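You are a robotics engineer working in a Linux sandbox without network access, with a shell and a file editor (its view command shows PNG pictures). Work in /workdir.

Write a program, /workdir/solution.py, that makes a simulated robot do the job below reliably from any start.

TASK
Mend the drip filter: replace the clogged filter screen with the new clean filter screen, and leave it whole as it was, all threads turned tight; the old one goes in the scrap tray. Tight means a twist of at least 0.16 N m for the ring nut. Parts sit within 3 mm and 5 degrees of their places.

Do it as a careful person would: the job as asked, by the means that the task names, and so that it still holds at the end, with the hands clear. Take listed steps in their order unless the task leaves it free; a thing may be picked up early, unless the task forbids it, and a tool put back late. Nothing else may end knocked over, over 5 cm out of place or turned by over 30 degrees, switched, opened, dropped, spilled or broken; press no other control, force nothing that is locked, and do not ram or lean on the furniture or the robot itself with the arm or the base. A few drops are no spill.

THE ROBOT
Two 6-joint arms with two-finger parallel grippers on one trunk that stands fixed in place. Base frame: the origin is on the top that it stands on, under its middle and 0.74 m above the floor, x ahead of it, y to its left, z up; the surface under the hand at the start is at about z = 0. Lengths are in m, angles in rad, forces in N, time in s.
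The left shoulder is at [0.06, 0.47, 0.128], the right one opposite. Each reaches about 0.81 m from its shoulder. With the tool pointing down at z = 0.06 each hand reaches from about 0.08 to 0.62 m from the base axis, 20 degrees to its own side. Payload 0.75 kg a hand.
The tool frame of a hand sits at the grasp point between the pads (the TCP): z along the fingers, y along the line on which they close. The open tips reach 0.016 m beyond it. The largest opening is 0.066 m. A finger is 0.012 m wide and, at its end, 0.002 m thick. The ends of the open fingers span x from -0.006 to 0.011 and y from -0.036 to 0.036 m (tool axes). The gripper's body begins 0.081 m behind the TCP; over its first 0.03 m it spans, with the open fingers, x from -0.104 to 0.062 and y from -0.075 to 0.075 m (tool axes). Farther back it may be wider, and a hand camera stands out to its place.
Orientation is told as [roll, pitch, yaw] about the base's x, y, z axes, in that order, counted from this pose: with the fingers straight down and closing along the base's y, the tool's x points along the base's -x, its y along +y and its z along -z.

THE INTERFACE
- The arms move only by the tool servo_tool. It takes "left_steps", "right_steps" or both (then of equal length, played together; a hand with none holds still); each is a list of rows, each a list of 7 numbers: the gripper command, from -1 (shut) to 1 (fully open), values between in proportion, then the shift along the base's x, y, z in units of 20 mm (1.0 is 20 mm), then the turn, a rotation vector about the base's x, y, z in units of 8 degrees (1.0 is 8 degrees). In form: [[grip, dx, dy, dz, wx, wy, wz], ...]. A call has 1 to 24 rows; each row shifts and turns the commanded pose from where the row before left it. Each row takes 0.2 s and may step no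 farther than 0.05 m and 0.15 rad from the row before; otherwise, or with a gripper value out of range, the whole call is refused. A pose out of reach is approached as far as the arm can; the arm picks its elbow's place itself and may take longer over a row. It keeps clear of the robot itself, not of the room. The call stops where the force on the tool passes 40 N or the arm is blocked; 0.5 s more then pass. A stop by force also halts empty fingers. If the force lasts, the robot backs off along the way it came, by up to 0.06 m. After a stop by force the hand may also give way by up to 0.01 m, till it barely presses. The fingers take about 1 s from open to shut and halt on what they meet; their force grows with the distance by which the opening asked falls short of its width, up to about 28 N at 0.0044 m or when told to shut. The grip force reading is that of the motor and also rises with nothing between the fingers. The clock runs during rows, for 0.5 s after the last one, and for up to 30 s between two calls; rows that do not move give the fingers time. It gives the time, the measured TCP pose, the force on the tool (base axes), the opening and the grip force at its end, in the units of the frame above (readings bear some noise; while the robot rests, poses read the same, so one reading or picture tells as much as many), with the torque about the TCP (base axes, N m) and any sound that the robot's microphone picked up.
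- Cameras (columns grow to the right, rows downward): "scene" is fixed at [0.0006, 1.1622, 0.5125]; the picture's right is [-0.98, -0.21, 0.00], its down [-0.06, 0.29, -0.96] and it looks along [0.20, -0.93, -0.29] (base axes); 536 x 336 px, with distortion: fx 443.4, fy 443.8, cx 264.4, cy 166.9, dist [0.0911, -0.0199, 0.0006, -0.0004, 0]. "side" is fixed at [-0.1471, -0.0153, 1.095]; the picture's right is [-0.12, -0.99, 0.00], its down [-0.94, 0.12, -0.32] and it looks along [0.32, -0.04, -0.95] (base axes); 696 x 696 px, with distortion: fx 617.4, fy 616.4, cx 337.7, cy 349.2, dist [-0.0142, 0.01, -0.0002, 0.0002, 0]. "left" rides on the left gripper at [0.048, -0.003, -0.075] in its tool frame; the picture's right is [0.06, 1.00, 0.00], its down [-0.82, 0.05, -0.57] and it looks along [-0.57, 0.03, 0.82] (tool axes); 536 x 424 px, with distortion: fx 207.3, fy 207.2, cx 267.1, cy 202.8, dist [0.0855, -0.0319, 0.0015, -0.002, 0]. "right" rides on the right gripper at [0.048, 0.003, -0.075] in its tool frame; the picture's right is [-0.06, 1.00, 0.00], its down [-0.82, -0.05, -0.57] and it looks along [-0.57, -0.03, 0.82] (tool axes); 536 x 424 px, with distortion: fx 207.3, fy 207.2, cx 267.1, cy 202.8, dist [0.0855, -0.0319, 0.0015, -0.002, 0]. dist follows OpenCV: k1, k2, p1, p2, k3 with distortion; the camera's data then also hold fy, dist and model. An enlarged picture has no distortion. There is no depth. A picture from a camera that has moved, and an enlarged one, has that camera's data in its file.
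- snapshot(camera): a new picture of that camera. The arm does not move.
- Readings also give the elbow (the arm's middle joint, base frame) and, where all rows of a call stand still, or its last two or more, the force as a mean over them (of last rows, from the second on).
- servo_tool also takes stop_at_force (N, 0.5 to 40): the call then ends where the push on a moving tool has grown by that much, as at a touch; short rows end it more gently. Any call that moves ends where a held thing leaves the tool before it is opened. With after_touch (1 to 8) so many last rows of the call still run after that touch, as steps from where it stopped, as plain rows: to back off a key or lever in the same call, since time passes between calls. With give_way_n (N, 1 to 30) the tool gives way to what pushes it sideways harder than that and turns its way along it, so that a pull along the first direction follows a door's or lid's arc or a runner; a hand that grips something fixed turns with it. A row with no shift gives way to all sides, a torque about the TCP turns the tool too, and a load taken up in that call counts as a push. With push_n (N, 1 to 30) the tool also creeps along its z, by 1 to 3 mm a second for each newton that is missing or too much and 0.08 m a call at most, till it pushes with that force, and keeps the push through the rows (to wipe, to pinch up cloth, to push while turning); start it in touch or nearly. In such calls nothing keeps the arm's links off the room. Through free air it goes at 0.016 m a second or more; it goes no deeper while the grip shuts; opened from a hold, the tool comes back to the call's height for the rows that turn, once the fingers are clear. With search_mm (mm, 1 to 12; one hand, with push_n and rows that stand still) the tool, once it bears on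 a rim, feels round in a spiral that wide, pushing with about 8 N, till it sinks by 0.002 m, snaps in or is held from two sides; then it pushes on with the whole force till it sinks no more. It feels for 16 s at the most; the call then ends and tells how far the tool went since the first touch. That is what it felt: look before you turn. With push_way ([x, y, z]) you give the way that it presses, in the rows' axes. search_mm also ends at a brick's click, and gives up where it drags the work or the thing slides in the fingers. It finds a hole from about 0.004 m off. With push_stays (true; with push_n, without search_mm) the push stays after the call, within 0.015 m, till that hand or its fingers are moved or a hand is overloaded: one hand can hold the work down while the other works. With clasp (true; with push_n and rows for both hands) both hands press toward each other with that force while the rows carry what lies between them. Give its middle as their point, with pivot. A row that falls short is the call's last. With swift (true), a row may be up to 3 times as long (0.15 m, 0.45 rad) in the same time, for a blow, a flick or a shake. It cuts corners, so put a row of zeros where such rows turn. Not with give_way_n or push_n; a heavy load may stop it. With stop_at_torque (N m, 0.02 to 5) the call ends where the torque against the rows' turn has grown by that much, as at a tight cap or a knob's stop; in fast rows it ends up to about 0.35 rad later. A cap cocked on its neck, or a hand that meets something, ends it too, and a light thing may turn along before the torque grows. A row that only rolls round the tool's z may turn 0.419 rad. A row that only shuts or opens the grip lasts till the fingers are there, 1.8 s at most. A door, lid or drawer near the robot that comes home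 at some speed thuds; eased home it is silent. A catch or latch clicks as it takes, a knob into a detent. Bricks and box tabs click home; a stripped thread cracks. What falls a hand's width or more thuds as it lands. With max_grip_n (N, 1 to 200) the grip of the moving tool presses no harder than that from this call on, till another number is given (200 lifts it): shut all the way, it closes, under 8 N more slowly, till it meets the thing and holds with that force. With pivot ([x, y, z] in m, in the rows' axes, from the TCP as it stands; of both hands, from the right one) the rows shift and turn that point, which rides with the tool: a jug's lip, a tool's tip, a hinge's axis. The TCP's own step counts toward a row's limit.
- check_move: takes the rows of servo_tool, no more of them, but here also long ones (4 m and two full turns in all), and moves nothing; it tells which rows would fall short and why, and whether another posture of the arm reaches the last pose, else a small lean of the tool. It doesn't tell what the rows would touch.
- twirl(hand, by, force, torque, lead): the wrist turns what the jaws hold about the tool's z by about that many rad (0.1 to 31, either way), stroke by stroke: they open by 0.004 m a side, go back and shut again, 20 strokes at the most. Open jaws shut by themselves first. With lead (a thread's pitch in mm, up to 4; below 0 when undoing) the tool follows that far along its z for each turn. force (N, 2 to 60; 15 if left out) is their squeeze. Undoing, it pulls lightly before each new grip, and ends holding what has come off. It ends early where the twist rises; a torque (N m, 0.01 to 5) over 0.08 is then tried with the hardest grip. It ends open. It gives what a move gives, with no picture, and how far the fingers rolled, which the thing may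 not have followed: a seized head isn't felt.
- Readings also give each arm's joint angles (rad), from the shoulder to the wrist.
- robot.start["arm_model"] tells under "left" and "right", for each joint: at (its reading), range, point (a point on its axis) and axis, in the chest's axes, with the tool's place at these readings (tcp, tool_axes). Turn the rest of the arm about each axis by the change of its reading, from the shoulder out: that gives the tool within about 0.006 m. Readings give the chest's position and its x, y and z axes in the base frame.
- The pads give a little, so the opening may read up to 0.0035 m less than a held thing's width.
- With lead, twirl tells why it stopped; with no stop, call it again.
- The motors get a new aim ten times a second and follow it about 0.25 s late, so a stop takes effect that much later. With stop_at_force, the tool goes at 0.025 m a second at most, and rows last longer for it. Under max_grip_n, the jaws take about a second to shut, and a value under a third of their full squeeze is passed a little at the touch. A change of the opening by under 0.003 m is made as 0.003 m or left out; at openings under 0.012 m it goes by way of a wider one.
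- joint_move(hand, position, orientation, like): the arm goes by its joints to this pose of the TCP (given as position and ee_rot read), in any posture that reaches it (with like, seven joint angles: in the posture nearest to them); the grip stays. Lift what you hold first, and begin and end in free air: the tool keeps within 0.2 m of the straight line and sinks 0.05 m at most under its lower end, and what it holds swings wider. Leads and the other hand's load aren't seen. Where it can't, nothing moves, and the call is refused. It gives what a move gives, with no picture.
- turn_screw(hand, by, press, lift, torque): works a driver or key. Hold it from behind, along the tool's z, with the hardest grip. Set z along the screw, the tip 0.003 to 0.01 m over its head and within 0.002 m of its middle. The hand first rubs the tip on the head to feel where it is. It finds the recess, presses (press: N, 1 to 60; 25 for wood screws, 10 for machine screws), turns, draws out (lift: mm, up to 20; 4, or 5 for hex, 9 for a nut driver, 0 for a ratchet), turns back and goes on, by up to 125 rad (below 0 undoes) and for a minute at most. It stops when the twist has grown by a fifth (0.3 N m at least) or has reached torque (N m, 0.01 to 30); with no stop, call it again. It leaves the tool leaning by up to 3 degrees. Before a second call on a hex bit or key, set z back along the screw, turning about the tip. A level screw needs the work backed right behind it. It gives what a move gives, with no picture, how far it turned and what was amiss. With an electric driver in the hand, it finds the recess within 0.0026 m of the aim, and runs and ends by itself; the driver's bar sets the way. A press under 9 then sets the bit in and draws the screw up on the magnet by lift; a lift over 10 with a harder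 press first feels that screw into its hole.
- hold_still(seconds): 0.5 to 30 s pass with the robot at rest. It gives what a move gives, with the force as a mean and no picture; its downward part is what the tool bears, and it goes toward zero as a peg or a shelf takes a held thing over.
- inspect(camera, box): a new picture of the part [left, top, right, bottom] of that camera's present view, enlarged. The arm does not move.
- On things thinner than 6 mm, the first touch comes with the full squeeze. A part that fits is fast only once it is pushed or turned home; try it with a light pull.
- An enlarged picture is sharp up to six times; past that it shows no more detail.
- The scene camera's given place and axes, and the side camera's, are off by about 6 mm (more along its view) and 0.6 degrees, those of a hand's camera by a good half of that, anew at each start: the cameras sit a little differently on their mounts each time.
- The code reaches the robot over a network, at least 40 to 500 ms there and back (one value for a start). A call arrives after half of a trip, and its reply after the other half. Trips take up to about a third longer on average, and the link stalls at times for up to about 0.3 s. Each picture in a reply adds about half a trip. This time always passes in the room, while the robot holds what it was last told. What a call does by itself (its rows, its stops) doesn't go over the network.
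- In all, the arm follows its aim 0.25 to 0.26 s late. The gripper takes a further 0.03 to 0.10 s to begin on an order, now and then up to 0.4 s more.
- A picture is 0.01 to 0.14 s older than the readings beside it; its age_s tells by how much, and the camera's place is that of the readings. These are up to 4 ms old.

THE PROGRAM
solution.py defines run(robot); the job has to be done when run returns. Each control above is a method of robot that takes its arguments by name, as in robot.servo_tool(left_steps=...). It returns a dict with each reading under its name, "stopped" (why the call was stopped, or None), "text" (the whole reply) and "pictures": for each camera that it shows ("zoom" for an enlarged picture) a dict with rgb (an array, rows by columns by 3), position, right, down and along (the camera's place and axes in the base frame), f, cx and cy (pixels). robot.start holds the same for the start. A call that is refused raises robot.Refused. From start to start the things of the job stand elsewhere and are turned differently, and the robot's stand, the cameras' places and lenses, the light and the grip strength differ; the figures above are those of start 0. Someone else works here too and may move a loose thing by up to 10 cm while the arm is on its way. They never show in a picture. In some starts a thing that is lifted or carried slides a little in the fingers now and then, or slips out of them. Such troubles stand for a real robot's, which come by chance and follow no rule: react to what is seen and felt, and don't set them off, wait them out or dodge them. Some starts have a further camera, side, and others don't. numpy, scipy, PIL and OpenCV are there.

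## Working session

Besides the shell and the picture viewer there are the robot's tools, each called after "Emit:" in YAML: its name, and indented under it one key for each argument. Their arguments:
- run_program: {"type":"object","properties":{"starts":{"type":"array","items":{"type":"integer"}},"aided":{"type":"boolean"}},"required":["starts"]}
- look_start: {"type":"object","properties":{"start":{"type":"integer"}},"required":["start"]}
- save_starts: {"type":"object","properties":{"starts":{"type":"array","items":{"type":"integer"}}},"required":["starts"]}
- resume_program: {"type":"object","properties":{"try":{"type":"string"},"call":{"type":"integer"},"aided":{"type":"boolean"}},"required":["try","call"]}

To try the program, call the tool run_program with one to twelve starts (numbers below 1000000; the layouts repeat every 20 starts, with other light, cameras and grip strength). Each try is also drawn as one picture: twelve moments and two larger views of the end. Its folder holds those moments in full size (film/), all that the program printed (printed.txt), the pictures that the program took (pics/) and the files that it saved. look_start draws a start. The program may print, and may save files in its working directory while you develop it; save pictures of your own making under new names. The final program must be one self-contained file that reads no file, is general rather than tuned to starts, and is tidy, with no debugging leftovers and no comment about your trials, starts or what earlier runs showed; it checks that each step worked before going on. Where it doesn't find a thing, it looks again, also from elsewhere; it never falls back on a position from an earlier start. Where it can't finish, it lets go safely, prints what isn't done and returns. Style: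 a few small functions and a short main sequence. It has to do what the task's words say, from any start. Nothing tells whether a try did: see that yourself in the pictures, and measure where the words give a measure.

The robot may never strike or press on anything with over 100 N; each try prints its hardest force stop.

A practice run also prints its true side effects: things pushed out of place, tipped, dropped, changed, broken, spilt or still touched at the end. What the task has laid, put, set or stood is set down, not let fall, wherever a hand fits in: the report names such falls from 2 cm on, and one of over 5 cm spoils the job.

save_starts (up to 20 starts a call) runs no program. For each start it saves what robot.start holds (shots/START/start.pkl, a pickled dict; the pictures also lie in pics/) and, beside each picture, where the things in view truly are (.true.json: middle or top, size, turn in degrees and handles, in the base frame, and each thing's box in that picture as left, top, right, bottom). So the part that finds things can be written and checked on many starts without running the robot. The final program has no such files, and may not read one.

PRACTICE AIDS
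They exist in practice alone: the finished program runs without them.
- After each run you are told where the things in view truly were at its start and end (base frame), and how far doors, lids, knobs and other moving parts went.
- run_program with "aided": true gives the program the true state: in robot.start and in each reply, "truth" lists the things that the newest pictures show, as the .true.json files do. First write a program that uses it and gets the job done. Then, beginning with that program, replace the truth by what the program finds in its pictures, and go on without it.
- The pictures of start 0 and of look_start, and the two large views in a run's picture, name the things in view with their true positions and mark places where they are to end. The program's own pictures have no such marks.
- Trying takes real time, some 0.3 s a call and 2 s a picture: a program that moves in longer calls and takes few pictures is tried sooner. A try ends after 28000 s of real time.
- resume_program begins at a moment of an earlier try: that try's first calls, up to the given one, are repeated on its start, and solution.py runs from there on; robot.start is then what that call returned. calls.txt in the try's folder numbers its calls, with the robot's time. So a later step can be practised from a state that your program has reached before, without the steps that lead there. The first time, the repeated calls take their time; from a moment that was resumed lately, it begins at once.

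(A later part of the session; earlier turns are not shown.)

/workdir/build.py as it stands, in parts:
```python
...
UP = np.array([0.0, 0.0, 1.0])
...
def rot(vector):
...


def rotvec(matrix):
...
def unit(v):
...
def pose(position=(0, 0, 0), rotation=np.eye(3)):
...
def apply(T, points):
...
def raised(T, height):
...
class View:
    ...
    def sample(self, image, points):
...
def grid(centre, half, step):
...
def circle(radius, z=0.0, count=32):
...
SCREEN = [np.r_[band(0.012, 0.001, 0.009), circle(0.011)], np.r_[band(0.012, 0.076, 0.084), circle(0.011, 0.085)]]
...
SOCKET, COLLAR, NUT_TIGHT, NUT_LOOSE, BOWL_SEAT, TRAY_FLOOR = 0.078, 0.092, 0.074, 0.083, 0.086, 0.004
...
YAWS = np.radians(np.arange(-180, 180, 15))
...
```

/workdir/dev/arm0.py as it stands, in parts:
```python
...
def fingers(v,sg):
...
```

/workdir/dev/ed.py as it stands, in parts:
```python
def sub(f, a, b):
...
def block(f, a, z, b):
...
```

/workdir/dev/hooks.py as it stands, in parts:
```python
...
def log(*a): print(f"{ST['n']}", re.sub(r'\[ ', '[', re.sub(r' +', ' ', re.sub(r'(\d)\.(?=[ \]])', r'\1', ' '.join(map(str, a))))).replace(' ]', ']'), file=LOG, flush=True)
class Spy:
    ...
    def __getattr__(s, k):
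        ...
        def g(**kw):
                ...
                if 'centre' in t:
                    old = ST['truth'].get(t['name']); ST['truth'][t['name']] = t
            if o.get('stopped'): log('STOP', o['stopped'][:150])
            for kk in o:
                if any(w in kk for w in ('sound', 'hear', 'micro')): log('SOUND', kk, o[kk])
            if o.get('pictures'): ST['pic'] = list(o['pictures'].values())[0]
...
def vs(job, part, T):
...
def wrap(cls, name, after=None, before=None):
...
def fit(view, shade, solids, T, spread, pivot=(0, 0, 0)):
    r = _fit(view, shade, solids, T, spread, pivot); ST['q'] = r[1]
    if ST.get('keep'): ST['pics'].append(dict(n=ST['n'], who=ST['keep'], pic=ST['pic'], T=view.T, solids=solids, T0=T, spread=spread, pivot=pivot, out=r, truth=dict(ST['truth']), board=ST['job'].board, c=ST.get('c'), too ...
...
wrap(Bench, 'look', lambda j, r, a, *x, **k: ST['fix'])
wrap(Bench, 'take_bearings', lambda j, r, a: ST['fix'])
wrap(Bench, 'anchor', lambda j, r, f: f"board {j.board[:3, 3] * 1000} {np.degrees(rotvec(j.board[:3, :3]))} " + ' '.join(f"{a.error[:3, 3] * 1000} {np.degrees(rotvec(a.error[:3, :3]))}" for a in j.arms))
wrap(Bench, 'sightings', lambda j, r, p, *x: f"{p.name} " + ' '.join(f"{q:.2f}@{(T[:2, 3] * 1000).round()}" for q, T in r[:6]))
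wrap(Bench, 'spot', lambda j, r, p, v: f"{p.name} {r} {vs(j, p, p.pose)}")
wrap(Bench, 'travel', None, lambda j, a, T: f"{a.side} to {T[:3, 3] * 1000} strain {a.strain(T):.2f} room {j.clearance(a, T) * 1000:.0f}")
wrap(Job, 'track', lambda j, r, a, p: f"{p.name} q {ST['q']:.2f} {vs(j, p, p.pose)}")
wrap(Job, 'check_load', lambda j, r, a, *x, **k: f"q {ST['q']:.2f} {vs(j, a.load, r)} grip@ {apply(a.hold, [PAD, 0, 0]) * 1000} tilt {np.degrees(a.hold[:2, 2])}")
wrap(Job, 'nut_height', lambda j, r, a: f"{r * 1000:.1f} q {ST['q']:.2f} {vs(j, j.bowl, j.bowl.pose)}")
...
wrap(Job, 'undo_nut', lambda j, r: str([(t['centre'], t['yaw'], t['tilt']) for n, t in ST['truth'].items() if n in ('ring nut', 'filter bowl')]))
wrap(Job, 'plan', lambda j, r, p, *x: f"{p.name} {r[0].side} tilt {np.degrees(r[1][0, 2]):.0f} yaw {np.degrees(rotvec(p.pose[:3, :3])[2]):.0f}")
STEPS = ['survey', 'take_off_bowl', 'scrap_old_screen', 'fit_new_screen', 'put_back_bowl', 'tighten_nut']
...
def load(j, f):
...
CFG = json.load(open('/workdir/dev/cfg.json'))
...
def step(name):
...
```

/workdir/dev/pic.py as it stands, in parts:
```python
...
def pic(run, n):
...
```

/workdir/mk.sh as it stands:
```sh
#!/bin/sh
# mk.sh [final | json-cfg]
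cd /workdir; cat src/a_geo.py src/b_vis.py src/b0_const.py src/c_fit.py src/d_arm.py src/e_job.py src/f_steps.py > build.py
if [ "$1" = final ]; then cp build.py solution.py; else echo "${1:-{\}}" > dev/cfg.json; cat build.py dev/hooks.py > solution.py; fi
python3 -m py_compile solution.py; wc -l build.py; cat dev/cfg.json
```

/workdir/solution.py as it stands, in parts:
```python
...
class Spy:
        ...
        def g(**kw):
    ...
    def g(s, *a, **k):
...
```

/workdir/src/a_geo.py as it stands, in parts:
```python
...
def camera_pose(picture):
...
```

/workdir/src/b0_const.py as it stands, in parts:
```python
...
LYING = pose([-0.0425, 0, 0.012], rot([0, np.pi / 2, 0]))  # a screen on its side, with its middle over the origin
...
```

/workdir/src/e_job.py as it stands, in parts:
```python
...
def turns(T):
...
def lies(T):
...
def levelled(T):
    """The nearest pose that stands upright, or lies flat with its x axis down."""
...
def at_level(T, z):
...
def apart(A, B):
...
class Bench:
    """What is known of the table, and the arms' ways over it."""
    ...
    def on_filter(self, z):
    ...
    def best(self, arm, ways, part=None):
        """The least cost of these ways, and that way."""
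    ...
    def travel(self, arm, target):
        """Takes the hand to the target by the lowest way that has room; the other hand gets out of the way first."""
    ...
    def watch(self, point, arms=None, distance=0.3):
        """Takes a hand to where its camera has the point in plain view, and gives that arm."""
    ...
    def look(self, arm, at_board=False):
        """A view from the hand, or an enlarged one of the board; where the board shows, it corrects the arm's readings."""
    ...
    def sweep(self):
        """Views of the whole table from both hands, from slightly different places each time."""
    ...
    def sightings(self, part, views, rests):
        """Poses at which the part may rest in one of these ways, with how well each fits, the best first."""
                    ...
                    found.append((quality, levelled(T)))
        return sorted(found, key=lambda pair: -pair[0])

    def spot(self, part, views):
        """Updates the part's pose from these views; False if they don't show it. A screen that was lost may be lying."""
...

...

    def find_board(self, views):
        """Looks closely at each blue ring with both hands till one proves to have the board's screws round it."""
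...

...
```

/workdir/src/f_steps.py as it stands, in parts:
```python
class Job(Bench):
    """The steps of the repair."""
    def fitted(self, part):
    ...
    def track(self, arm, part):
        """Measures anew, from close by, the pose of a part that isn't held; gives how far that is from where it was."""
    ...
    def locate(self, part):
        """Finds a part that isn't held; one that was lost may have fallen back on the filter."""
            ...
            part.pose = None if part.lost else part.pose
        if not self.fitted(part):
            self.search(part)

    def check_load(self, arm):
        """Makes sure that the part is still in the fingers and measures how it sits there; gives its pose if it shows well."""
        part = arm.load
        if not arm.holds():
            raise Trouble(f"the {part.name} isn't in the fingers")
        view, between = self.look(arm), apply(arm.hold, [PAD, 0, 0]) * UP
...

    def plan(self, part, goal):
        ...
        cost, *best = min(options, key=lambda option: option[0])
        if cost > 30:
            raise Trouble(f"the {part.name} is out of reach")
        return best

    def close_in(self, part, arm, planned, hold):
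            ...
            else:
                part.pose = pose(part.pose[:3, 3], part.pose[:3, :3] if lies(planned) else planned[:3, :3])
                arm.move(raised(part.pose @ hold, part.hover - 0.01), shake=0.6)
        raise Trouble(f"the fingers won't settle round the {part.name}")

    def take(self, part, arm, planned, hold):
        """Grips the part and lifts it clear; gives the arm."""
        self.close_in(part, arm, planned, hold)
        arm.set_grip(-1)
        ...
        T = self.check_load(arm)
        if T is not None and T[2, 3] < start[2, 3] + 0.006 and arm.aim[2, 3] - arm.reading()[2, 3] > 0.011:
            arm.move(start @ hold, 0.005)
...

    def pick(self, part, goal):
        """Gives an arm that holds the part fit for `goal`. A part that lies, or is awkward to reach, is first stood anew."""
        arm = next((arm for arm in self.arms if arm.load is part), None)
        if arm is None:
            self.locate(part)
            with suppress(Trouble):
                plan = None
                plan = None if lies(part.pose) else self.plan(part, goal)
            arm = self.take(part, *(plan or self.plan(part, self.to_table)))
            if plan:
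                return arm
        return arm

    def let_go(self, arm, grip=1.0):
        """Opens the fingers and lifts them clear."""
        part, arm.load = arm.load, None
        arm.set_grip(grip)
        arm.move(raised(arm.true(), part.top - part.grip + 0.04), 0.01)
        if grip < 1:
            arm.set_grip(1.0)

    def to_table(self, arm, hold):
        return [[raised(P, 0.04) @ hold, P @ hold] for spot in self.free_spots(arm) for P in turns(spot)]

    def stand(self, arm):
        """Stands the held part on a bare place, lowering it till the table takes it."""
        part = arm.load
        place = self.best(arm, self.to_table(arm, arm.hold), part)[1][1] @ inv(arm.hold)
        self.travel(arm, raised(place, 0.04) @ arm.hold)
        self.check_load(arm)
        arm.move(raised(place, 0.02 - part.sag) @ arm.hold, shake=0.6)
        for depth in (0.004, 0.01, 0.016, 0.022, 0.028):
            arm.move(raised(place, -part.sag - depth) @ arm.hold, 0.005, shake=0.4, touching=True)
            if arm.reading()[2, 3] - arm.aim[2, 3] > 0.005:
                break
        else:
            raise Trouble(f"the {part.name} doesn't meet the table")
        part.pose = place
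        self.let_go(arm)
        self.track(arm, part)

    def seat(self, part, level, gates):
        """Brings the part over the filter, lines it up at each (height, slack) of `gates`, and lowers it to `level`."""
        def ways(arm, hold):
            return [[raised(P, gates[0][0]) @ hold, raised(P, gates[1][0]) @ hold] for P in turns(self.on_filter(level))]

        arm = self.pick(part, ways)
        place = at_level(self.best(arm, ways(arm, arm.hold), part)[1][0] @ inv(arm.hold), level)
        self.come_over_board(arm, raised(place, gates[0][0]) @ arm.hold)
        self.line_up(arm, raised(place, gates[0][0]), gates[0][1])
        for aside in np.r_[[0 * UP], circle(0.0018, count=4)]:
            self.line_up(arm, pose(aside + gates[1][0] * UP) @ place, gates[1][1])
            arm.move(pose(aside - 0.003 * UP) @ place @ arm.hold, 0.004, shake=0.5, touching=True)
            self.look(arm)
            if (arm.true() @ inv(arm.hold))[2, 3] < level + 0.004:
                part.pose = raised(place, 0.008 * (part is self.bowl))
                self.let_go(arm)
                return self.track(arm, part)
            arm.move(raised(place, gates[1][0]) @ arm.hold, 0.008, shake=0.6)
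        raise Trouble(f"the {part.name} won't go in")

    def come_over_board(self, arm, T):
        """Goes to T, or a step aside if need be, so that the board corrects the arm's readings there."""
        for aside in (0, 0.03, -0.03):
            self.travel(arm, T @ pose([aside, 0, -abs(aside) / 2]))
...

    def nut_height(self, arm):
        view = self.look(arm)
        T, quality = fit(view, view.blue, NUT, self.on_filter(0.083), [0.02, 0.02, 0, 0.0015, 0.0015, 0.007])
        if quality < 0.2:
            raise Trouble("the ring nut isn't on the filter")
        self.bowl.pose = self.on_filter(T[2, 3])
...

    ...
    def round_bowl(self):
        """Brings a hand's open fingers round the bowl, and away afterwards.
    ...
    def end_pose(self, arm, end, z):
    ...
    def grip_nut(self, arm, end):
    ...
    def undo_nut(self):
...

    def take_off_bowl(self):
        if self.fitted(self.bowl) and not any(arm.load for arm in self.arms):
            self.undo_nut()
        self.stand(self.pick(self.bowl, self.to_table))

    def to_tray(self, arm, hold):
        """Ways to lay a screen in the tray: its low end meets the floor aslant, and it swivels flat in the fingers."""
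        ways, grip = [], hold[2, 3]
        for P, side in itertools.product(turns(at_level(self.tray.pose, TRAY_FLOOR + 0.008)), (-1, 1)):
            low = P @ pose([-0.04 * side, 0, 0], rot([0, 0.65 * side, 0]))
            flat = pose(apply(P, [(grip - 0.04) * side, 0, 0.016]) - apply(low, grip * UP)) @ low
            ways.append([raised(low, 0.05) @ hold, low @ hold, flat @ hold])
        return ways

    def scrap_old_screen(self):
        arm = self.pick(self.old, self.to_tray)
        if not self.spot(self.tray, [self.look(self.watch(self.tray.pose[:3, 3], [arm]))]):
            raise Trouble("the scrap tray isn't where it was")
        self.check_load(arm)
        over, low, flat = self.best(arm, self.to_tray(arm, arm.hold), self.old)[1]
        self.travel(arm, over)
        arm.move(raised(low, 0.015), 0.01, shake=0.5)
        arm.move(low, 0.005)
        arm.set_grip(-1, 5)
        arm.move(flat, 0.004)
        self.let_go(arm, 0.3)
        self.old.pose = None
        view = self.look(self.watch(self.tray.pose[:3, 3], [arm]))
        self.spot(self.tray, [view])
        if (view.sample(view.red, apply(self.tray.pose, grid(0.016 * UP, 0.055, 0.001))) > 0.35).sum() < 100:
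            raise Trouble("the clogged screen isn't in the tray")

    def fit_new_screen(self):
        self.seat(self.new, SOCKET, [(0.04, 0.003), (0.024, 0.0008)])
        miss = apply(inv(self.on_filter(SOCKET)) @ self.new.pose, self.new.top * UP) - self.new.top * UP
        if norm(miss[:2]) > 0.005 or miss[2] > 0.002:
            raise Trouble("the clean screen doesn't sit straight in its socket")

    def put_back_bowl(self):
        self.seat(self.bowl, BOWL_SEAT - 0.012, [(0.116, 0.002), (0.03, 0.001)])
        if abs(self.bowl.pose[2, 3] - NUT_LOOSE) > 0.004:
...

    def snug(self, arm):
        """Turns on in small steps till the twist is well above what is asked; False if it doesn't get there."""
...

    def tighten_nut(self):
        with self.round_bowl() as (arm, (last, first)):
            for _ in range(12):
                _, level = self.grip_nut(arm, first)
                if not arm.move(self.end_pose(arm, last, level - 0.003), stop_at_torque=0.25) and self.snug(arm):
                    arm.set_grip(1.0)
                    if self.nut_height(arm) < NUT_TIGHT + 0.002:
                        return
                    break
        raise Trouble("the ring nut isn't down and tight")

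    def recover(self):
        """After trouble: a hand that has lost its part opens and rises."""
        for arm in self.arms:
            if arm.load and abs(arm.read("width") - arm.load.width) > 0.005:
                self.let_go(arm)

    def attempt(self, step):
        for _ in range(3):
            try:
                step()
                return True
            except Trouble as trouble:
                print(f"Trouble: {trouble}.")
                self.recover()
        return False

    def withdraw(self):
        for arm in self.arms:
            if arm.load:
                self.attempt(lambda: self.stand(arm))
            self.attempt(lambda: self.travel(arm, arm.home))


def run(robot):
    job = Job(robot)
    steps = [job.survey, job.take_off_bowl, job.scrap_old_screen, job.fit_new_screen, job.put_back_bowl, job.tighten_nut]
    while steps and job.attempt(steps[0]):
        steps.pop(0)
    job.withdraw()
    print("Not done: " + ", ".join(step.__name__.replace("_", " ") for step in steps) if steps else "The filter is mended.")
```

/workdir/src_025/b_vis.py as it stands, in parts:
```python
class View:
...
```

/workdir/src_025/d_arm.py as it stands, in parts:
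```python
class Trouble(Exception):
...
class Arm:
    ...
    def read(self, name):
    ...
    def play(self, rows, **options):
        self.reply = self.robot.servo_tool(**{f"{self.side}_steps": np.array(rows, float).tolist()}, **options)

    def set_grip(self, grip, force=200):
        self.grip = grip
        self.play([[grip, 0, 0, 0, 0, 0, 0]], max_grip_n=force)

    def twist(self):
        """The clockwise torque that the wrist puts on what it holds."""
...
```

```bash
cd /workdir; python3 - <<'E'
import sys; sys.path.insert(0,'dev')
from ed import *
block('src/e_job.py', "    def spot(", "    def find_board", '''    def spot(self, part, views, fallen=False):
        """Updates the part's pose from these views; False if they don't show it. A screen that has fallen may be lying."""
        upright = part.pose is not None and not lies(part.pose)
        found = self.sightings(part, views, [pose(rotation=levelled(part.pose)[:3, :3]) if upright else pose()])
        if part.solids is SCREEN and (fallen or part.pose is not None and not upright):
            found += self.sightings(part, views, [P @ LYING for P in turns(pose())[:12]])
        others = [p for p in (self.bowl, self.old, self.new, self.tray) if p is not part and p.pose is not None]
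        for quality, T in sorted(found, key=lambda pair: -pair[0]):
            if quality > 0.35 and all(apart(T, other.pose) > max(other.radius, 0.03) for other in others):
                part.pose = T
                return True
        return False

    def search(self, part, arms=None):
        """Looks for the part where it was last; failing that, all over the table and then again from close by."""
        def closely(fallen):
            return self.spot(part, [self.look(self.watch(part.pose[:3, 3], arms))], fallen)

        if not (part.pose is not None and closely(False) or self.spot(part, self.sweep(), True) and closely(True)):
            raise Trouble(f"the {part.name} can't be found")

''')
sub('src/e_job.py', "        return sorted(found, key=lambda pair: -pair[0])\n\n    def spot", "        return sorted(found, key=lambda pair: -pair[0])\n\n    def spot")
sub('src/d_arm.py', "    def twist(self):", '''    def holds(self):
        return self.load is not None and abs(self.read("width") - self.load.width) < 0.005

    def twist(self):''')
sub('src/f_steps.py', '''        if not self.fitted(part):
            self.search(part)

''', '''        if not self.fitted(part):
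            self.search(part)
        part.lost = False

''')
sub('src/f_steps.py', '''        if cost > 30:
            raise Trouble(f"the {part.name} is out of reach")
        return best
''', '''        return best if cost < 30 else None
''')
sub('src/f_steps.py', '''                part.pose = pose(part.pose[:3, 3], part.pose[:3, :3] if lies(planned) else planned[:3, :3])
                arm.move(raised(part.pose @ hold, part.hover - 0.01), shake=0.6)''', '''                arm.move(raised(levelled(part.pose) @ hold, part.hover - 0.01), shake=0.6)''')
sub('src/f_steps.py', '''    def take(self, part, arm, planned, hold):
        """Grips the part and lifts it clear; gives the arm."""
''', '''    def take(self, part, plan):
        """Grips the part and lifts it clear; gives the arm."""
        if plan is None:
            raise Trouble(f"the {part.name} is out of reach")
        arm, planned, hold = plan
''')
sub('src/f_steps.py', "> 0.011:", "> 0.013:")
block('src/f_steps.py', "    def pick(", "    def to_table", '''    def pick(self, part, goal):
        """Gives an arm that holds the part fit for `goal`. A part that lies, or is awkward to reach, is first stood anew."""
        for arm in self.arms:
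            if arm.load is part and arm.hold[2, 2] < -0.7:
                return arm
            if arm.load:
                self.stand(arm)
        self.locate(part)
        plan = None if lies(part.pose) else self.plan(part, goal)
        if plan is None:
            self.stand(self.take(part, self.plan(part, self.to_table)))
            plan = self.plan(part, goal)
        return self.take(part, plan)

    def let_go(self, arm, grip=1.0):
        """Opens the fingers and lifts them clear."""
        part, arm.load = arm.load, None
        arm.set_grip(grip)
        arm.move(raised(arm.true(), part.hover), 0.01)
        if grip < 1:
            arm.set_grip(1.0)

''')
block('src/f_steps.py', "    def stand(", "    def nut_height", '''    def stand(self, arm):
        """Stands the held part on a bare place, lowering it till the table takes it."""
        part = arm.load
        place = self.best(arm, self.to_table(arm, arm.hold), part)[1][1] @ inv(arm.hold)
        self.travel(arm, raised(place, 0.04) @ arm.hold)
        self.check_load(arm)
        arm.move(raised(place, 0.02 - part.sag) @ arm.hold, shake=0.6)
        for depth in (0.004, 0.01, 0.016, 0.022, 0.028):
            arm.move(raised(place, -part.sag - depth) @ arm.hold, 0.005, shake=0.4, touching=True)
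            if not arm.holds() or arm.reading()[2, 3] - arm.aim[2, 3] > 0.005:
                return self.leave(arm, place)
        raise Trouble(f"the {part.name} doesn't meet the table")

    def leave(self, arm, place):
        """Lets go of the part and makes sure that it stays there."""
        part, part.pose = arm.load, place
        self.let_go(arm)
        self.track(arm, part)

    def seat(self, part, level, high, low):
        """Brings the part over the filter, lines it up at two heights and lowers it to `level`; where it sticks, tries round about."""
        def ways(arm, hold):
            return [[raised(P, high) @ hold, raised(P, low) @ hold] for P in turns(self.on_filter(level))]

        arm = self.pick(part, ways)
        place = at_level(self.best(arm, ways(arm, arm.hold), part)[1][0] @ inv(arm.hold), level)
        self.come_over_board(arm, raised(place, high) @ arm.hold)
        self.line_up(arm, raised(place, high), 0.002)
        for aim in [pose(aside) @ place for aside in (0 * UP, *circle(0.0018, count=4))]:
            self.line_up(arm, raised(aim, low), 0.0009)
            arm.move(raised(aim, -0.003) @ arm.hold, 0.004, shake=0.5, touching=True)
            self.look(arm)
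            if (arm.true() @ inv(arm.hold))[2, 3] < level + 0.004:
                return self.leave(arm, at_level(place, part.seat))
            arm.move(raised(aim, low) @ arm.hold, 0.008, shake=0.6)
        raise Trouble(f"the {part.name} won't go in")

    def come_over_board(self, arm, T):
        """Goes to T, or a step back if need be, so that the board corrects the arm's readings there."""
        for back in (0, 0.025, 0.05):
            self.travel(arm, pose(back * unit(T[:3, 0] * [1, 1, 0])) @ T)
            if self.look(arm, at_board=True).fixed:
                return
        raise Trouble("the filter's board isn't in view")

    def line_up(self, arm, goal, slack):
        """Moves the held part till its lower end is within `slack` of the goal."""
        for _ in range(10):
            T = self.check_load(arm)
            if T is not None and apart(T, goal) < slack and abs(T - goal)[2, 3] < 0.005 and norm(T[:2, 2]) < 0.03:
                return
            arm.move(goal @ arm.hold, 0.01, shake=1)
            slack *= 1.1
        raise Trouble(f"the {arm.load.name} won't settle over the filter")

''')
sub('src/f_steps.py', '''        if quality < 0.2:
            raise Trouble("the ring nut isn't on the filter")''', '''        if quality < 0.18:
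            raise Trouble("the ring nut isn't on the filter")''')
block('src/f_steps.py', "    def take_off_bowl", "    def snug", '''    def take_off_bowl(self):
        if self.bowl.lost:
            self.locate(self.bowl)
        if self.fitted(self.bowl):
            self.undo_nut()
        self.stand(self.pick(self.bowl, self.to_table))

    def to_tray(self, arm, hold):
        """Ways to lay a screen across the tray: its low end meets the floor aslant, and it swivels flat in the fingers."""
        ways, grip = [], hold[2, 3]
        for yaw, side in itertools.product(YAWS[abs(abs(np.sin(YAWS)) - 0.8) < 0.1], (-1, 1)):
            P = at_level(levelled(self.tray.pose), TRAY_FLOOR + 0.008) @ pose(rotation=rot(yaw * UP))
            low = P @ pose([-0.045 * side, 0, 0], rot([0, 0.65 * side, 0]))
            flat = pose(apply(P, [(grip - 0.045) * side, 0, 0.016]) - apply(low, grip * UP)) @ low
            ways.append([raised(low, 0.05) @ hold, low @ hold, flat @ hold])
        return ways

    def scrapped(self):
        """Looks whether a screen lies in the tray."""
        self.search(self.tray)
        view = self.look(self.watch(self.tray.pose[:3, 3]))
        return (view.sample(view.red, apply(self.tray.pose, grid(0.016 * UP, 0.052, 0.001))) > 0.25).sum() > 100

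    def scrap_old_screen(self):
        if self.old.lost and self.scrapped():
            return
        arm = self.pick(self.old, self.to_tray)
        self.search(self.tray, [arm])
        self.check_load(arm)
        over, low, flat = self.best(arm, self.to_tray(arm, arm.hold), self.old)[1]
        planned = self.tray.pose
        self.travel(arm, over)
        if self.track(arm, self.tray) > 0.025:
            raise Trouble("the scrap tray has moved")
        shift = pose((self.tray.pose - planned)[:3, 3] * [1, 1, 0])
        arm.move(raised(shift @ low, 0.015), 0.01, shake=0.5)
        arm.move(shift @ low, 0.005)
        arm.set_grip(-1, 5)
        arm.move(shift @ flat, 0.004)
        self.let_go(arm, 0.3)
        self.old.lost = not self.scrapped()
        if self.old.lost:
            raise Trouble("the clogged screen isn't in the tray")

    def fit_new_screen(self):
        self.seat(self.new, SOCKET, 0.04, 0.024)
        miss = apply(self.new.pose, self.new.top * UP) - apply(self.board, (SOCKET + self.new.top) * UP)
        if norm(miss[:2]) > 0.005 or miss[2] > 0.002:
            raise Trouble("the clean screen doesn't sit straight in its socket")

    def put_back_bowl(self):
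        self.seat(self.bowl, BOWL_SEAT - 0.012, 0.116, 0.03)
        if abs(self.bowl.pose[2, 3] - NUT_LOOSE) > 0.004:
            raise Trouble("the ring nut doesn't lie on its thread")

''')
block('src/f_steps.py', "    def tighten_nut", None, '''    def tighten_nut(self):
        with self.round_bowl() as (arm, (last, first)):
            for _ in range(12):
                _, level = self.grip_nut(arm, first)
                if not arm.move(self.end_pose(arm, last, level - 0.003), stop_at_torque=0.25) and self.snug(arm):
                    arm.set_grip(1.0)
                    if self.nut_height(arm) < NUT_TIGHT + 0.002:
                        return
                    break
        if self.bowl.pose[2, 3] > NUT_TIGHT + 0.004:
            self.undo_nut()
        raise Trouble("the ring nut isn't down and tight")

    def recover(self):
        """After trouble: a hand that has lost its part opens, and both rise straight up."""
        for arm in self.arms:
            if arm.load and not arm.holds():
                arm.load.lost = True
                self.let_go(arm)
            if arm.true()[2, 3] < 0.22:
                arm.move(at_level(arm.true(), 0.25), 0.01, shake=0.4)

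    def attempt(self, step):
        """Tries a step a few times; False if it never comes off."""
        for _ in range(4):
            try:
                step()
                return True
            except Trouble as trouble:
                print(f"Trouble: {trouble}.")
                self.recover()
        return False

    def withdraw(self):
        """Sets down whatever is still held and takes the hands away."""
        for arm in self.arms:
            self.attempt(lambda: arm.load and self.stand(arm))
            self.attempt(lambda: self.travel(arm, arm.home))


def run(robot):
    job = Job(robot)
    steps = [job.survey, job.take_off_bowl, job.scrap_old_screen, job.fit_new_screen, job.put_back_bowl, job.tighten_nut]
    while steps and job.attempt(steps[0]):
        steps.pop(0)
    job.withdraw()
    print("Not done: " + ", ".join(step.__name__.replace("_", " ") for step in steps) if steps else "The filter is mended.")
''')
sub('src/f_steps.py', "        part, part.pose = arm.load, place\n", "        part = arm.load\n        part.pose = place\n")
sub('src/d_arm.py', '''        self.reply = self.robot.servo_tool(**{f"{self.side}_steps": np.array(rows, float).tolist()}, **options)
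''', '''        try:
            self.reply = self.robot.servo_tool(**{f"{self.side}_steps": np.array(rows, float).tolist()}, **options)
        except self.robot.Refused as refusal:
            self.aim = self.reading()
            raise Trouble(f"the {self.side} arm refused a move: {refusal}")
''')
# hooks
sub('dev/hooks.py', "wrap(Bench, 'take_bearings', lambda j, r, a: ST['fix'])\n", "")
sub('dev/hooks.py', "wrap(Bench, 'spot', lambda j, r, p, v:", "wrap(Bench, 'spot', lambda j, r, p, *v:")
sub('dev/hooks.py', '''f"{p.name} {r[0].side} tilt {np.degrees(r[1][0, 2]):.0f} yaw {np.degrees(rotvec(p.pose[:3, :3])[2]):.0f}")''', '''r and f"{p.name} {r[0].side} tilt {np.degrees(r[2][0, 2]):.0f} yaw {np.degrees(rotvec(r[1][:3, :3])[2]):.0f}")
wrap(Job, 'scrapped', lambda j, r: r)
_ti = Trouble.__init__
def ti(s, m): _ti(s, m); s.told = 1; log('TROUBLE', m)
Trouble.__init__ = ti''')
sub('dev/hooks.py', '''f"q {ST['q']:.2f} {vs(j, a.load, r)} grip@''', '''f"q {ST['q0']:.2f}/{ST['q']:.2f} {vs(j, a.load, r)} grip@''')
sub('dev/hooks.py', "ST['q'] = r[1]", "ST['q0'] = ST.get('q', 0); ST['q'] = r[1]")
sub('dev/hooks.py', '''ST['truth'][t['name']] = t
''', '''ST['truth'][t['name']] = t
                    j = ST['job']; held = [a.load.name for a in j.arms if a.load] if hasattr(j, 'arms') else []
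                    if old and not held and norm(np.subtract(old['centre'], t['centre'])) > .012: log('MOVED', t['name'], old['centre'], t['centre'], t['tilt'])
''')
E
./mk.sh; python3 -m pyflakes build.py 2>&1 | head; cat dev/t13.py | head -50
```

```text
1035 build.py
{}
python3.13: No module named pyflakes
from off import *
import time
RUNS=['020_start0','020_start2','019_start3','020_start4','019_start5','019_start12']+[f'022_start{i}' for i in (1,6,7,8,9,10,11,13,14,15,16,17)]
def vis(j,arm,T):
    u,v=arm.camera.pixels(apply(j.board,SCREWS),T@arm.camera.T).T
    return int(np.sum((abs(u-268)<255)&(v>8)))
def yaw(T): return round(np.degrees(np.arctan2(-T[0,1],T[1,1])))
def desc(j,arm,way,part): return f"y{yaw(way[0])} s{max(arm.strain(T) for T in way):.2f} r{min(j.clearance(arm,T,part) for T in way)*1000:.0f}"
def plan(j,part,goal,lift,seat=False):
    try: arm,hold=j.plan(part,goal,lift)
    except Trouble: return None,None,'FAIL'
    c,w=j.best(arm,goal(arm,raised(hold,part.sag)),part)
    return arm,w[-1]@inv(raised(hold,part.sag)),f"{arm.side[0]} t{np.degrees(hold[0,2]):.0f} {desc(j,arm,[part.pose@hold,raised(part.pose,lift)@hold],part)} > {desc(j,arm,w,part)}"+(f" v{[vis(j,arm,T) for T in w]}" if seat else '')
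if __name__=='__main__':
  for r in RUNS:
    j=job(r); t=time.time(); out=[]
    def ways(level,g): return lambda arm,hold: [[raised(P,g[0])@hold,raised(P,g[1])@hold] for P in turns(j.on_filter(level))]
    j.bowl.pose=j.on_filter(.083); a,P,s=plan(j,j.bowl,j.to_table,.118); out.append(s+f" @{P[:2,3].round(2)}" if a else s)
    if a: j.bowl.pose=P
    out.append(plan(j,j.old,j.to_tray,.065)[2]); j.old.pose=None
    out.append(plan(j,j.new,ways(SOCKET,(.04,.024)),.073,1)[2]); j.new.pose=j.on_filter(SOCKET)
    out.append(plan(j,j.bowl,ways(.074,(.116,.03)),.086,1)[2])
    print(r[9:],j.c[:2],' | '.join(out))
```

```bash
cd /workdir; python3 - <<'E'
import sys; sys.path.insert(0,'dev')
from ed import *
block('src/e_job.py', "    def search(", "    def find_board", '''    def search(self, part, arms=None):
        """Looks for the part where it was last, then all over the table; gives a close view of it."""
        for all_over in (False, True):
            if self.spot(part, self.sweep(), True) if all_over else part.pose is not None:
                view = self.look(self.watch(part.pose[:3, 3], arms))
                if self.spot(part, [view], all_over):
                    return view
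        raise Trouble(f"the {part.name} can't be found")

''')
sub('src/f_steps.py', '''        self.search(self.tray)
        view = self.look(self.watch(self.tray.pose[:3, 3]))
''', '''        view = self.search(self.tray)
''')
sub('src/f_steps.py', '''        self.old.lost = not self.scrapped()
        if self.old.lost:
''', '''        self.old.lost = True
        if not self.scrapped():
''')
sub('dev/hooks.py', "def run(robot):", '''FAULT = dict(CFG.get('faults', {}))
_take, _locate, _search = Job.take, Job.locate, Bench.search
def take(j, part, plan):
    a = _take(j, part, plan); f = FAULT.get('drop ' + part.name)
    if f and f['n'] == 1:
        FAULT.pop('drop ' + part.name)
        if f.get('table'): j.travel(a, raised(j.best(a, j.to_table(a, a.hold), part)[1][1], f['table']))
        if f.get('lean'): a.move(a.true() @ pose(rotation=rot([f['lean'], f['lean'], 0])))
        log('FAULT drop', part.name); a.set_grip(1.0); a.move(raised(a.true(), .09)); a.set_grip(-1)
    elif f: f['n'] -= 1
    return a
def search(j, part, *x):
    r = _search(j, part, *x); f = FAULT.pop('shift ' + part.name, None) if ST['n'] > 40 else None
    if f: part.pose = pose(f) @ part.pose; log('FAULT shift', part.name)
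    return r
Job.take, Bench.search = take, search
def run(robot):''')
E
./mk.sh; cat > dev/t19.py <<'E'
import sys; sys.path.insert(0,'/workdir/dev')
from off import *
from pic import pic
import json,re
from PIL import Image
for f in sorted(glob.glob('runs/02[45]*/log.txt')):
    run=f.split('/')[1]; L=[l for l in open(f) if 'spot scrap tray True' in l]; out=[]
    for l in L[1:]:
        n=int(l.split()[0]); p=pic(run,n); d=json.load(open(p[:-3]+'json')); d=d.get('camera',d); d['rgb']=np.array(Image.open(p).convert('RGB'))
        j=job(run,[x for x in sorted(int(s.split('state')[-1][:-4]) for s in glob.glob(f'runs/{run}/state*.pkl')) if x][1]); a=j.arms['right' in p]
        v=View(d,camera_pose(d)); ok=j.spot(j.tray,[v]); r=v.sample(v.red, apply(j.tray.pose, grid(0.016*UP,.052,.001)))
        out.append((ok,int((r>.25).sum())))
    print(run,out)
E
timeout 500 python3 dev/t19.py 2>&1 | tail -26
```

```text
1035 build.py
{}
024_start21 [(True, 1497), (True, 666)]
024_start22 [(True, 1293), (True, 642)]
024_start23 [(True, 1304), (True, 629)]
024_start24 [(True, 2502), (True, 670)]
024_start25 [(True, 1037), (True, 632)]
024_start26 [(True, 1500), (True, 624)]
024_start27 [(True, 1056), (True, 618)]
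024_start28 [(True, 2003), (True, 629)]
024_start29 [(True, 1403), (True, 598)]
024_start30 [(True, 976), (True, 650)]
024_start31 [(True, 987), (True, 663)]
024_start34 [(True, 906), (True, 661)]
025_start32 [(True, 1321), (True, 743)]
025_start33 [(True, 1570), (True, 570)]
025_start35 [(True, 1158), (True, 646)]
025_start36 [(True, 726), (True, 787)]
025_start37 [(True, 958), (True, 644)]
025_start38 [(True, 737), (True, 614)]
025_start39 [(True, 1216), (True, 670)]
025_start40 [(True, 1244), (True, 469)]
025_start46 [(True, 1224), (True, 635)]
025_start52 [(True, 1497), (True, 651)]
025_start58 [(True, 921), (True, 630)]
025_start59 [(True, 1491), (True, 677)]
```

Emit:
run_program:
  starts: [55,78,60,79,66,45,42,49,50,54,61,64]
  aided: true

```text
start 55: the program ran to its end; ended at 675 s after 286 calls; force stops 0; side effects: none; picture: runs/026_start55/film.png
truly, at the start (base frame, m): clean filter screen middle [0.147, 0.061, 0.043], turned -66.0 degrees; filter bowl middle [0.27, 0.0, 0.128], turned -90.0 degrees; ring nut middle [0.27, 0.0, 0.084], turned -90.0 degrees; clogged filter screen middle [0.27, 0.0, 0.121], turned -90.0 degrees; scrap tray top [0.26, 0.22, 0.004], turned -90.0 degrees; scrap tray middle [0.26, 0.22, 0.014], turned -90.0 degrees; drip filter leaflet middle [0.519, -0.034, 0.133], turned -100.0 degrees
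truly, at the end (base frame, m): clean filter screen middle [0.27, 0.0, 0.121], turned -67.0 degrees; filter bowl middle [0.271, 0.001, 0.128], turned -46.0 degrees; ring nut middle [0.27, 0.0, 0.084], turned 23.0 degrees; clogged filter screen middle [0.259, 0.217, 0.016], turned -44.0 degrees; scrap tray top [0.26, 0.22, 0.004], turned -90.0 degrees; scrap tray middle [0.26, 0.22, 0.014], turned -90.0 degrees
The filter is mended.

start 78: the program ran to its end; ended at 683 s after 296 calls; force stops 0; side effects: none; picture: runs/026_start78/film.png
truly, at the start (base frame, m): clean filter screen middle [0.344, -0.057, 0.043], turned -98.0 degrees; filter bowl middle [0.32, 0.1, 0.128], turned -90.0 degrees; ring nut middle [0.32, 0.1, 0.084], turned -90.0 degrees; clogged filter screen middle [0.32, 0.1, 0.121], turned -90.0 degrees; scrap tray top [0.31, 0.32, 0.004], turned -90.0 degrees; scrap tray middle [0.31, 0.32, 0.014], turned -90.0 degrees
truly, at the end (base frame, m): clean filter screen middle [0.32, 0.1, 0.121], turned -41.0 degrees; filter bowl middle [0.32, 0.101, 0.128], turned -43.0 degrees; ring nut middle [0.32, 0.1, 0.084], turned 26.0 degrees; clogged filter screen middle [0.31, 0.312, 0.016], turned -45.0 degrees; scrap tray top [0.31, 0.32, 0.004], turned -90.0 degrees; scrap tray middle [0.31, 0.32, 0.014], turned -90.0 degrees
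The filter is mended.

start 60: the program ran to its end; ended at 668 s after 286 calls; force stops 0; side effects: none; picture: runs/026_start60/film.png
truly, at the start (base frame, m): clean filter screen middle [0.189, -0.101, 0.043], turned 174.0 degrees; filter bowl middle [0.22, 0.05, 0.128], turned -90.0 degrees; ring nut middle [0.22, 0.05, 0.084], turned -90.0 degrees; clogged filter screen middle [0.22, 0.05, 0.121], turned -90.0 degrees; scrap tray top [0.21, 0.27, 0.004], turned -90.0 degrees; scrap tray middle [0.21, 0.27, 0.014], turned -90.0 degrees; drip filter leaflet middle [0.497, 0.131, 0.133], turned -105.0 degrees
truly, at the end (base frame, m): clean filter screen middle [0.22, 0.049, 0.121], turned 129.0 degrees; filter bowl middle [0.22, 0.051, 0.128], turned -93.0 degrees; ring nut middle [0.22, 0.05, 0.084], turned -168.0 degrees; clogged filter screen middle [0.211, 0.27, 0.016], turned -40.0 degrees; scrap tray top [0.21, 0.27, 0.004], turned -90.0 degrees; scrap tray middle [0.21, 0.27, 0.014], turned -90.0 degrees; drip filter leaflet middle [0.497, 0.131, 0.133], turned -105.0 degrees
The filter is mended.

start 79: the program ran to its end; ended at 793 s after 331 calls; force stops 0; side effects: none; picture: runs/026_start79/film.png
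truly, at the start (base frame, m): clean filter screen middle [0.388, -0.079, 0.043], turned 58.0 degrees; filter bowl middle [0.32, 0.0, 0.128], turned -90.0 degrees; ring nut middle [0.32, 0.0, 0.084], turned -90.0 degrees; clogged filter screen middle [0.32, 0.0, 0.121], turned -90.0 degrees; scrap tray top [0.31, 0.22, 0.004], turned -90.0 degrees; scrap tray middle [0.31, 0.22, 0.014], turned -90.0 degrees; drip filter leaflet middle [0.57, -0.112, 0.133], turned -94.0 degrees
truly, at the end (base frame, m): clean filter screen middle [0.32, 0.0, 0.121], turned 72.0 degrees; filter bowl middle [0.32, 0.0, 0.128], turned -162.0 degrees; ring nut middle [0.32, 0.0, 0.084], turned -29.0 degrees; clogged filter screen middle [0.308, 0.219, 0.016], turned -46.0 degrees; scrap tray top [0.31, 0.22, 0.004], turned -90.0 degrees; scrap tray middle [0.31, 0.22, 0.014], turned -90.0 degrees
The filter is mended.

start 66: the program ran to its end; ended at 646 s after 278 calls; force stops 0; side effects: none; picture: runs/026_start66/film.png
truly, at the start (base frame, m): clean filter screen middle [0.215, -0.085, 0.043], turned -83.0 degrees; filter bowl middle [0.27, 0.1, 0.128], turned -90.0 degrees; ring nut middle [0.27, 0.1, 0.084], turned -90.0 degrees; clogged filter screen middle [0.27, 0.1, 0.121], turned -90.0 degrees; scrap tray top [0.26, 0.32, 0.004], turned -90.0 degrees; scrap tray middle [0.26, 0.32, 0.014], turned -90.0 degrees; drip filter leaflet middle [0.59, 0.113, 0.133], turned -86.0 degrees
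truly, at the end (base frame, m): clean filter screen middle [0.271, 0.1, 0.121], turned -22.0 degrees; filter bowl middle [0.27, 0.1, 0.128], turned -94.0 degrees; ring nut middle [0.27, 0.1, 0.084], turned -32.0 degrees; clogged filter screen middle [0.253, 0.32, 0.016], turned -46.0 degrees; scrap tray top [0.26, 0.32, 0.004], turned -90.0 degrees; scrap tray middle [0.26, 0.32, 0.014], turned -90.0 degrees
The filter is mended.

start 45: the program ran to its end; ended at 647 s after 293 calls; force stops 0; side effects: none; picture: runs/026_start45/film.png
truly, at the start (base frame, m): clean filter screen middle [0.081, -0.059, 0.043], turned -158.0 degrees; filter bowl middle [0.17, 0.05, 0.128], turned -90.0 degrees; ring nut middle [0.17, 0.05, 0.084], turned -90.0 degrees; clogged filter screen middle [0.17, 0.05, 0.121], turned -90.0 degrees; scrap tray top [0.16, 0.27, 0.004], turned -90.0 degrees; scrap tray middle [0.16, 0.27, 0.014], turned -90.0 degrees
truly, at the end (base frame, m): clean filter screen middle [0.171, 0.05, 0.121], turned -126.0 degrees; filter bowl middle [0.17, 0.051, 0.128], turned -80.0 degrees; ring nut middle [0.17, 0.05, 0.084], turned 21.0 degrees; clogged filter screen middle [0.16, 0.269, 0.016], turned -45.0 degrees; scrap tray top [0.16, 0.269, 0.004], turned -90.0 degrees; scrap tray middle [0.16, 0.269, 0.014], turned -90.0 degrees
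The filter is mended.

start 42: the program ran to its end; ended at 628 s after 273 calls; force stops 0; side effects: none; picture: runs/026_start42/film.png
truly, at the start (base frame, m): clean filter screen middle [0.034, -0.098, 0.043], turned 19.0 degrees; filter bowl middle [0.17, 0.0, 0.128], turned -90.0 degrees; ring nut middle [0.17, 0.0, 0.084], turned -90.0 degrees; clogged filter screen middle [0.17, 0.0, 0.121], turned -90.0 degrees; scrap tray top [0.16, 0.22, 0.004], turned -90.0 degrees; drip filter leaflet middle [0.466, -0.039, 0.133], turned -95.0 degrees; scrap tray middle [0.16, 0.22, 0.014], turned -90.0 degrees
truly, at the end (base frame, m): clean filter screen middle [0.171, 0.0, 0.121], turned -22.0 degrees; filter bowl middle [0.171, 0.0, 0.128], turned -74.0 degrees; ring nut middle [0.17, 0.0, 0.084], turned 12.0 degrees; clogged filter screen middle [0.155, 0.222, 0.016], turned -46.0 degrees; scrap tray top [0.16, 0.22, 0.004], turned -90.0 degrees; scrap tray middle [0.16, 0.22, 0.014], turned -90.0 degrees
The filter is mended.

start 49: the program ran to its end; ended at 665 s after 309 calls; force stops 0; side effects: none; picture: runs/026_start49/film.png
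truly, at the start (base frame, m): clean filter screen middle [0.098, -0.05, 0.043], turned -24.0 degrees; filter bowl middle [0.17, 0.0, 0.128], turned -90.0 degrees; ring nut middle [0.17, 0.0, 0.084], turned -90.0 degrees; clogged filter screen middle [0.17, 0.0, 0.121], turned -90.0 degrees; scrap tray top [0.16, 0.22, 0.004], turned -90.0 degrees; drip filter leaflet middle [0.472, 0.056, 0.133], turned -109.0 degrees; scrap tray middle [0.16, 0.22, 0.014], turned -90.0 degrees
truly, at the end (base frame, m): clean filter screen middle [0.17, 0.0, 0.121], turned -10.0 degrees; filter bowl middle [0.17, 0.0, 0.128], turned -27.0 degrees; ring nut middle [0.17, 0.0, 0.084], turned -15.0 degrees; clogged filter screen middle [0.155, 0.216, 0.016], turned -45.0 degrees; scrap tray top [0.16, 0.22, 0.004], turned -90.0 degrees; scrap tray middle [0.16, 0.22, 0.014], turned -90.0 degrees
The filter is mended.

start 50: the program ran to its end; ended at 672 s after 283 calls; force stops 0; side effects: none; picture: runs/026_start50/film.png
truly, at the start (base frame, m): clean filter screen middle [0.043, -0.081, 0.043], turned 74.0 degrees; filter bowl middle [0.17, 0.05, 0.128], turned -90.0 degrees; ring nut middle [0.17, 0.05, 0.084], turned -90.0 degrees; clogged filter screen middle [0.17, 0.05, 0.121], turned -90.0 degrees; scrap tray top [0.16, 0.27, 0.004], turned -90.0 degrees; scrap tray middle [0.16, 0.27, 0.014], turned -90.0 degrees
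truly, at the end (base frame, m): clean filter screen middle [0.17, 0.049, 0.121], turned 135.0 degrees; filter bowl middle [0.17, 0.05, 0.128], turned -90.0 degrees; ring nut middle [0.17, 0.05, 0.084], turned -149.0 degrees; clogged filter screen middle [0.156, 0.266, 0.016], turned -46.0 degrees; scrap tray top [0.16, 0.27, 0.004], turned -90.0 degrees; scrap tray middle [0.16, 0.27, 0.014], turned -90.0 degrees
The filter is mended.

start 54: the program ran to its end; ended at 794 s after 306 calls; force stops 0; side effects: none; picture: runs/026_start54/film.png
truly, at the start (base frame, m): clean filter screen middle [0.036, -0.083, 0.043], turned 168.0 degrees; filter bowl middle [0.22, 0.0, 0.128], turned -90.0 degrees; ring nut middle [0.22, 0.0, 0.084], turned -90.0 degrees; clogged filter screen middle [0.22, 0.0, 0.121], turned -90.0 degrees; scrap tray top [0.21, 0.22, 0.004], turned -90.0 degrees; scrap tray middle [0.21, 0.22, 0.014], turned -90.0 degrees; drip filter leaflet middle [0.496, -0.068, 0.133], turned -87.0 degrees
truly, at the end (base frame, m): clean filter screen middle [0.221, 0.0, 0.121], turned -161.0 degrees; filter bowl middle [0.219, 0.0, 0.128], turned -87.0 degrees; ring nut middle [0.22, 0.0, 0.084], turned 31.0 degrees; clogged filter screen middle [0.215, 0.217, 0.016], turned -44.0 degrees; scrap tray top [0.21, 0.22, 0.004], turned -90.0 degrees; scrap tray middle [0.21, 0.22, 0.014], turned -90.0 degrees
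The filter is mended.

start 61: the program ran to its end; ended at 689 s after 284 calls; force stops 0; side effects: none; picture: runs/026_start61/film.png
truly, at the start (base frame, m): clean filter screen middle [0.429, -0.016, 0.043], turned -171.0 degrees; filter bowl middle [0.32, 0.0, 0.128], turned -90.0 degrees; ring nut middle [0.32, 0.0, 0.084], turned -90.0 degrees; clogged filter screen middle [0.32, 0.0, 0.121], turned -90.0 degrees; scrap tray top [0.31, 0.22, 0.004], turned -90.0 degrees; scrap tray middle [0.31, 0.22, 0.014], turned -90.0 degrees; drip filter leaflet middle [0.644, 0.005, 0.133], turned -109.0 degrees
truly, at the end (base frame, m): clean filter screen middle [0.32, 0.0, 0.121], turned 159.0 degrees; filter bowl middle [0.319, 0.0, 0.128], turned 1.0 degrees; ring nut middle [0.32, 0.0, 0.084], turned 12.0 degrees; clogged filter screen middle [0.315, 0.223, 0.016], turned -44.0 degrees; scrap tray top [0.31, 0.22, 0.004], turned -90.0 degrees; scrap tray middle [0.31, 0.22, 0.014], turned -90.0 degrees
The filter is mended.

start 64: the program ran to its end; ended at 674 s after 286 calls; force stops 0; side effects: none; picture: runs/026_start64/film.png
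truly, at the start (base frame, m): clean filter screen middle [0.185, -0.094, 0.043], turned 92.0 degrees; filter bowl middle [0.32, -0.05, 0.128], turned -90.0 degrees; ring nut middle [0.32, -0.05, 0.084], turned -90.0 degrees; clogged filter screen middle [0.32, -0.05, 0.121], turned -90.0 degrees; scrap tray top [0.31, 0.17, 0.004], turned -90.0 degrees; scrap tray middle [0.31, 0.17, 0.014], turned -90.0 degrees; drip filter leaflet middle [0.577, 0.025, 0.133], turned -107.0 degrees
truly, at the end (base frame, m): clean filter screen middle [0.32, -0.05, 0.121], turned 76.0 degrees; filter bowl middle [0.319, -0.05, 0.128], turned -130.0 degrees; ring nut middle [0.32, -0.05, 0.084], turned 7.0 degrees; clogged filter screen middle [0.309, 0.171, 0.016], turned -134.0 degrees; scrap tray top [0.31, 0.17, 0.004], turned -90.0 degrees; scrap tray middle [0.31, 0.17, 0.014], turned -90.0 degrees
The filter is mended.
```

```bash
cd /workdir; cat > dev/sum.py <<'E'
import glob,re,sys,numpy as np
for f in sorted(glob.glob(f'runs/{sys.argv[1]}*/log.txt')):
    L=open(f).read().splitlines(); g=[];cur=[]
    for l in L:
        if 'set_grip (-1,)' in l and cur: g.append(cur);cur=[]
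        m=re.search(r'grip@ \[(\S+) (\S+) (\S+)\] tilt \[(\S+)',l)
        if m: cur.append((float(m[3]),float(m[4])))
    g.append(cur)
    tw=[l.split()[2] for l in L if ' twist ' in l][-3:]
    tq=[l.split()[5] for l in L if 'track scrap' in l]
    print(f[5:-8],'slide',[int(np.ptp(np.array(c),axis=0)[0].round()) for c in g if c],'tw',tw,'trayq',tq,'lowF',sum('lagz 1' in l and 'sh' in l and bool(re.search(r'lagz 1\d',l)) for l in L), [l[:90] for l in L if 'TROUBLE' in l or 'FAULT' in l or 'SOUND' in l])
    for l in L:
        if 'MOVED' in l and 'clogged' not in l:
            a=[np.array(eval(x.replace(' ',',').replace(',,',','))) for x in re.findall(r'\[[^]]*\]',l)]
            print('    ',l[:120])
E
python3 dev/sum.py 026 | cut -c1-170; ./mk.sh final; cp solution.py final_v1.py
```

```text
026_start42 slide [1, 0, 0, 1] tw ['0.40', '0.55', '0.61'] trayq ['0.59'] lowF 0 []
026_start45 slide [1, 0, 1, 1] tw ['0.41', '0.41', '0.58'] trayq ['0.57'] lowF 2 []
026_start49 slide [0, 0, 0, 1] tw ['0.06', '0.41', '0.69'] trayq ['0.55'] lowF 0 []
026_start50 slide [2, 0, 1, 1] tw ['0.25', '0.50', '0.67'] trayq ['0.52'] lowF 0 []
026_start54 slide [1, 0, 0, 2] tw ['0.43', '0.47', '0.57'] trayq ['0.62'] lowF 0 []
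026_start55 slide [1, 0, 0, 1] tw ['0.25', '0.53', '0.83'] trayq ['0.58'] lowF 0 []
026_start60 slide [1, 0, 0, 0] tw ['0.06', '0.36', '0.59'] trayq ['0.60'] lowF 0 []
026_start61 slide [1, 0, 0, 1] tw ['0.16', '0.47', '0.72'] trayq ['0.45'] lowF 0 []
     86 MOVED ring nut [0.32, 0.0, 0.113] [0.321, 0.001, 0.099] 3
026_start64 slide [1, 0, 0, 2] tw ['0.06', '0.33', '0.57'] trayq ['0.62'] lowF 0 []
026_start66 slide [2, 0, 1, 2] tw ['0.20', '0.43', '0.65'] trayq ['0.52'] lowF 0 []
026_start78 slide [2, 0, 6, 3] tw ['0.50', '0.52', '0.63'] trayq ['0.57'] lowF 0 []
026_start79 slide [1, 0, 0, 1] tw ['0.23', '0.48', '0.80'] trayq ['0.61'] lowF 3 []
     86 MOVED ring nut [0.32, 0.002, 0.112] [0.32, 0.001, 0.1] 3
1035 build.py
{}
```

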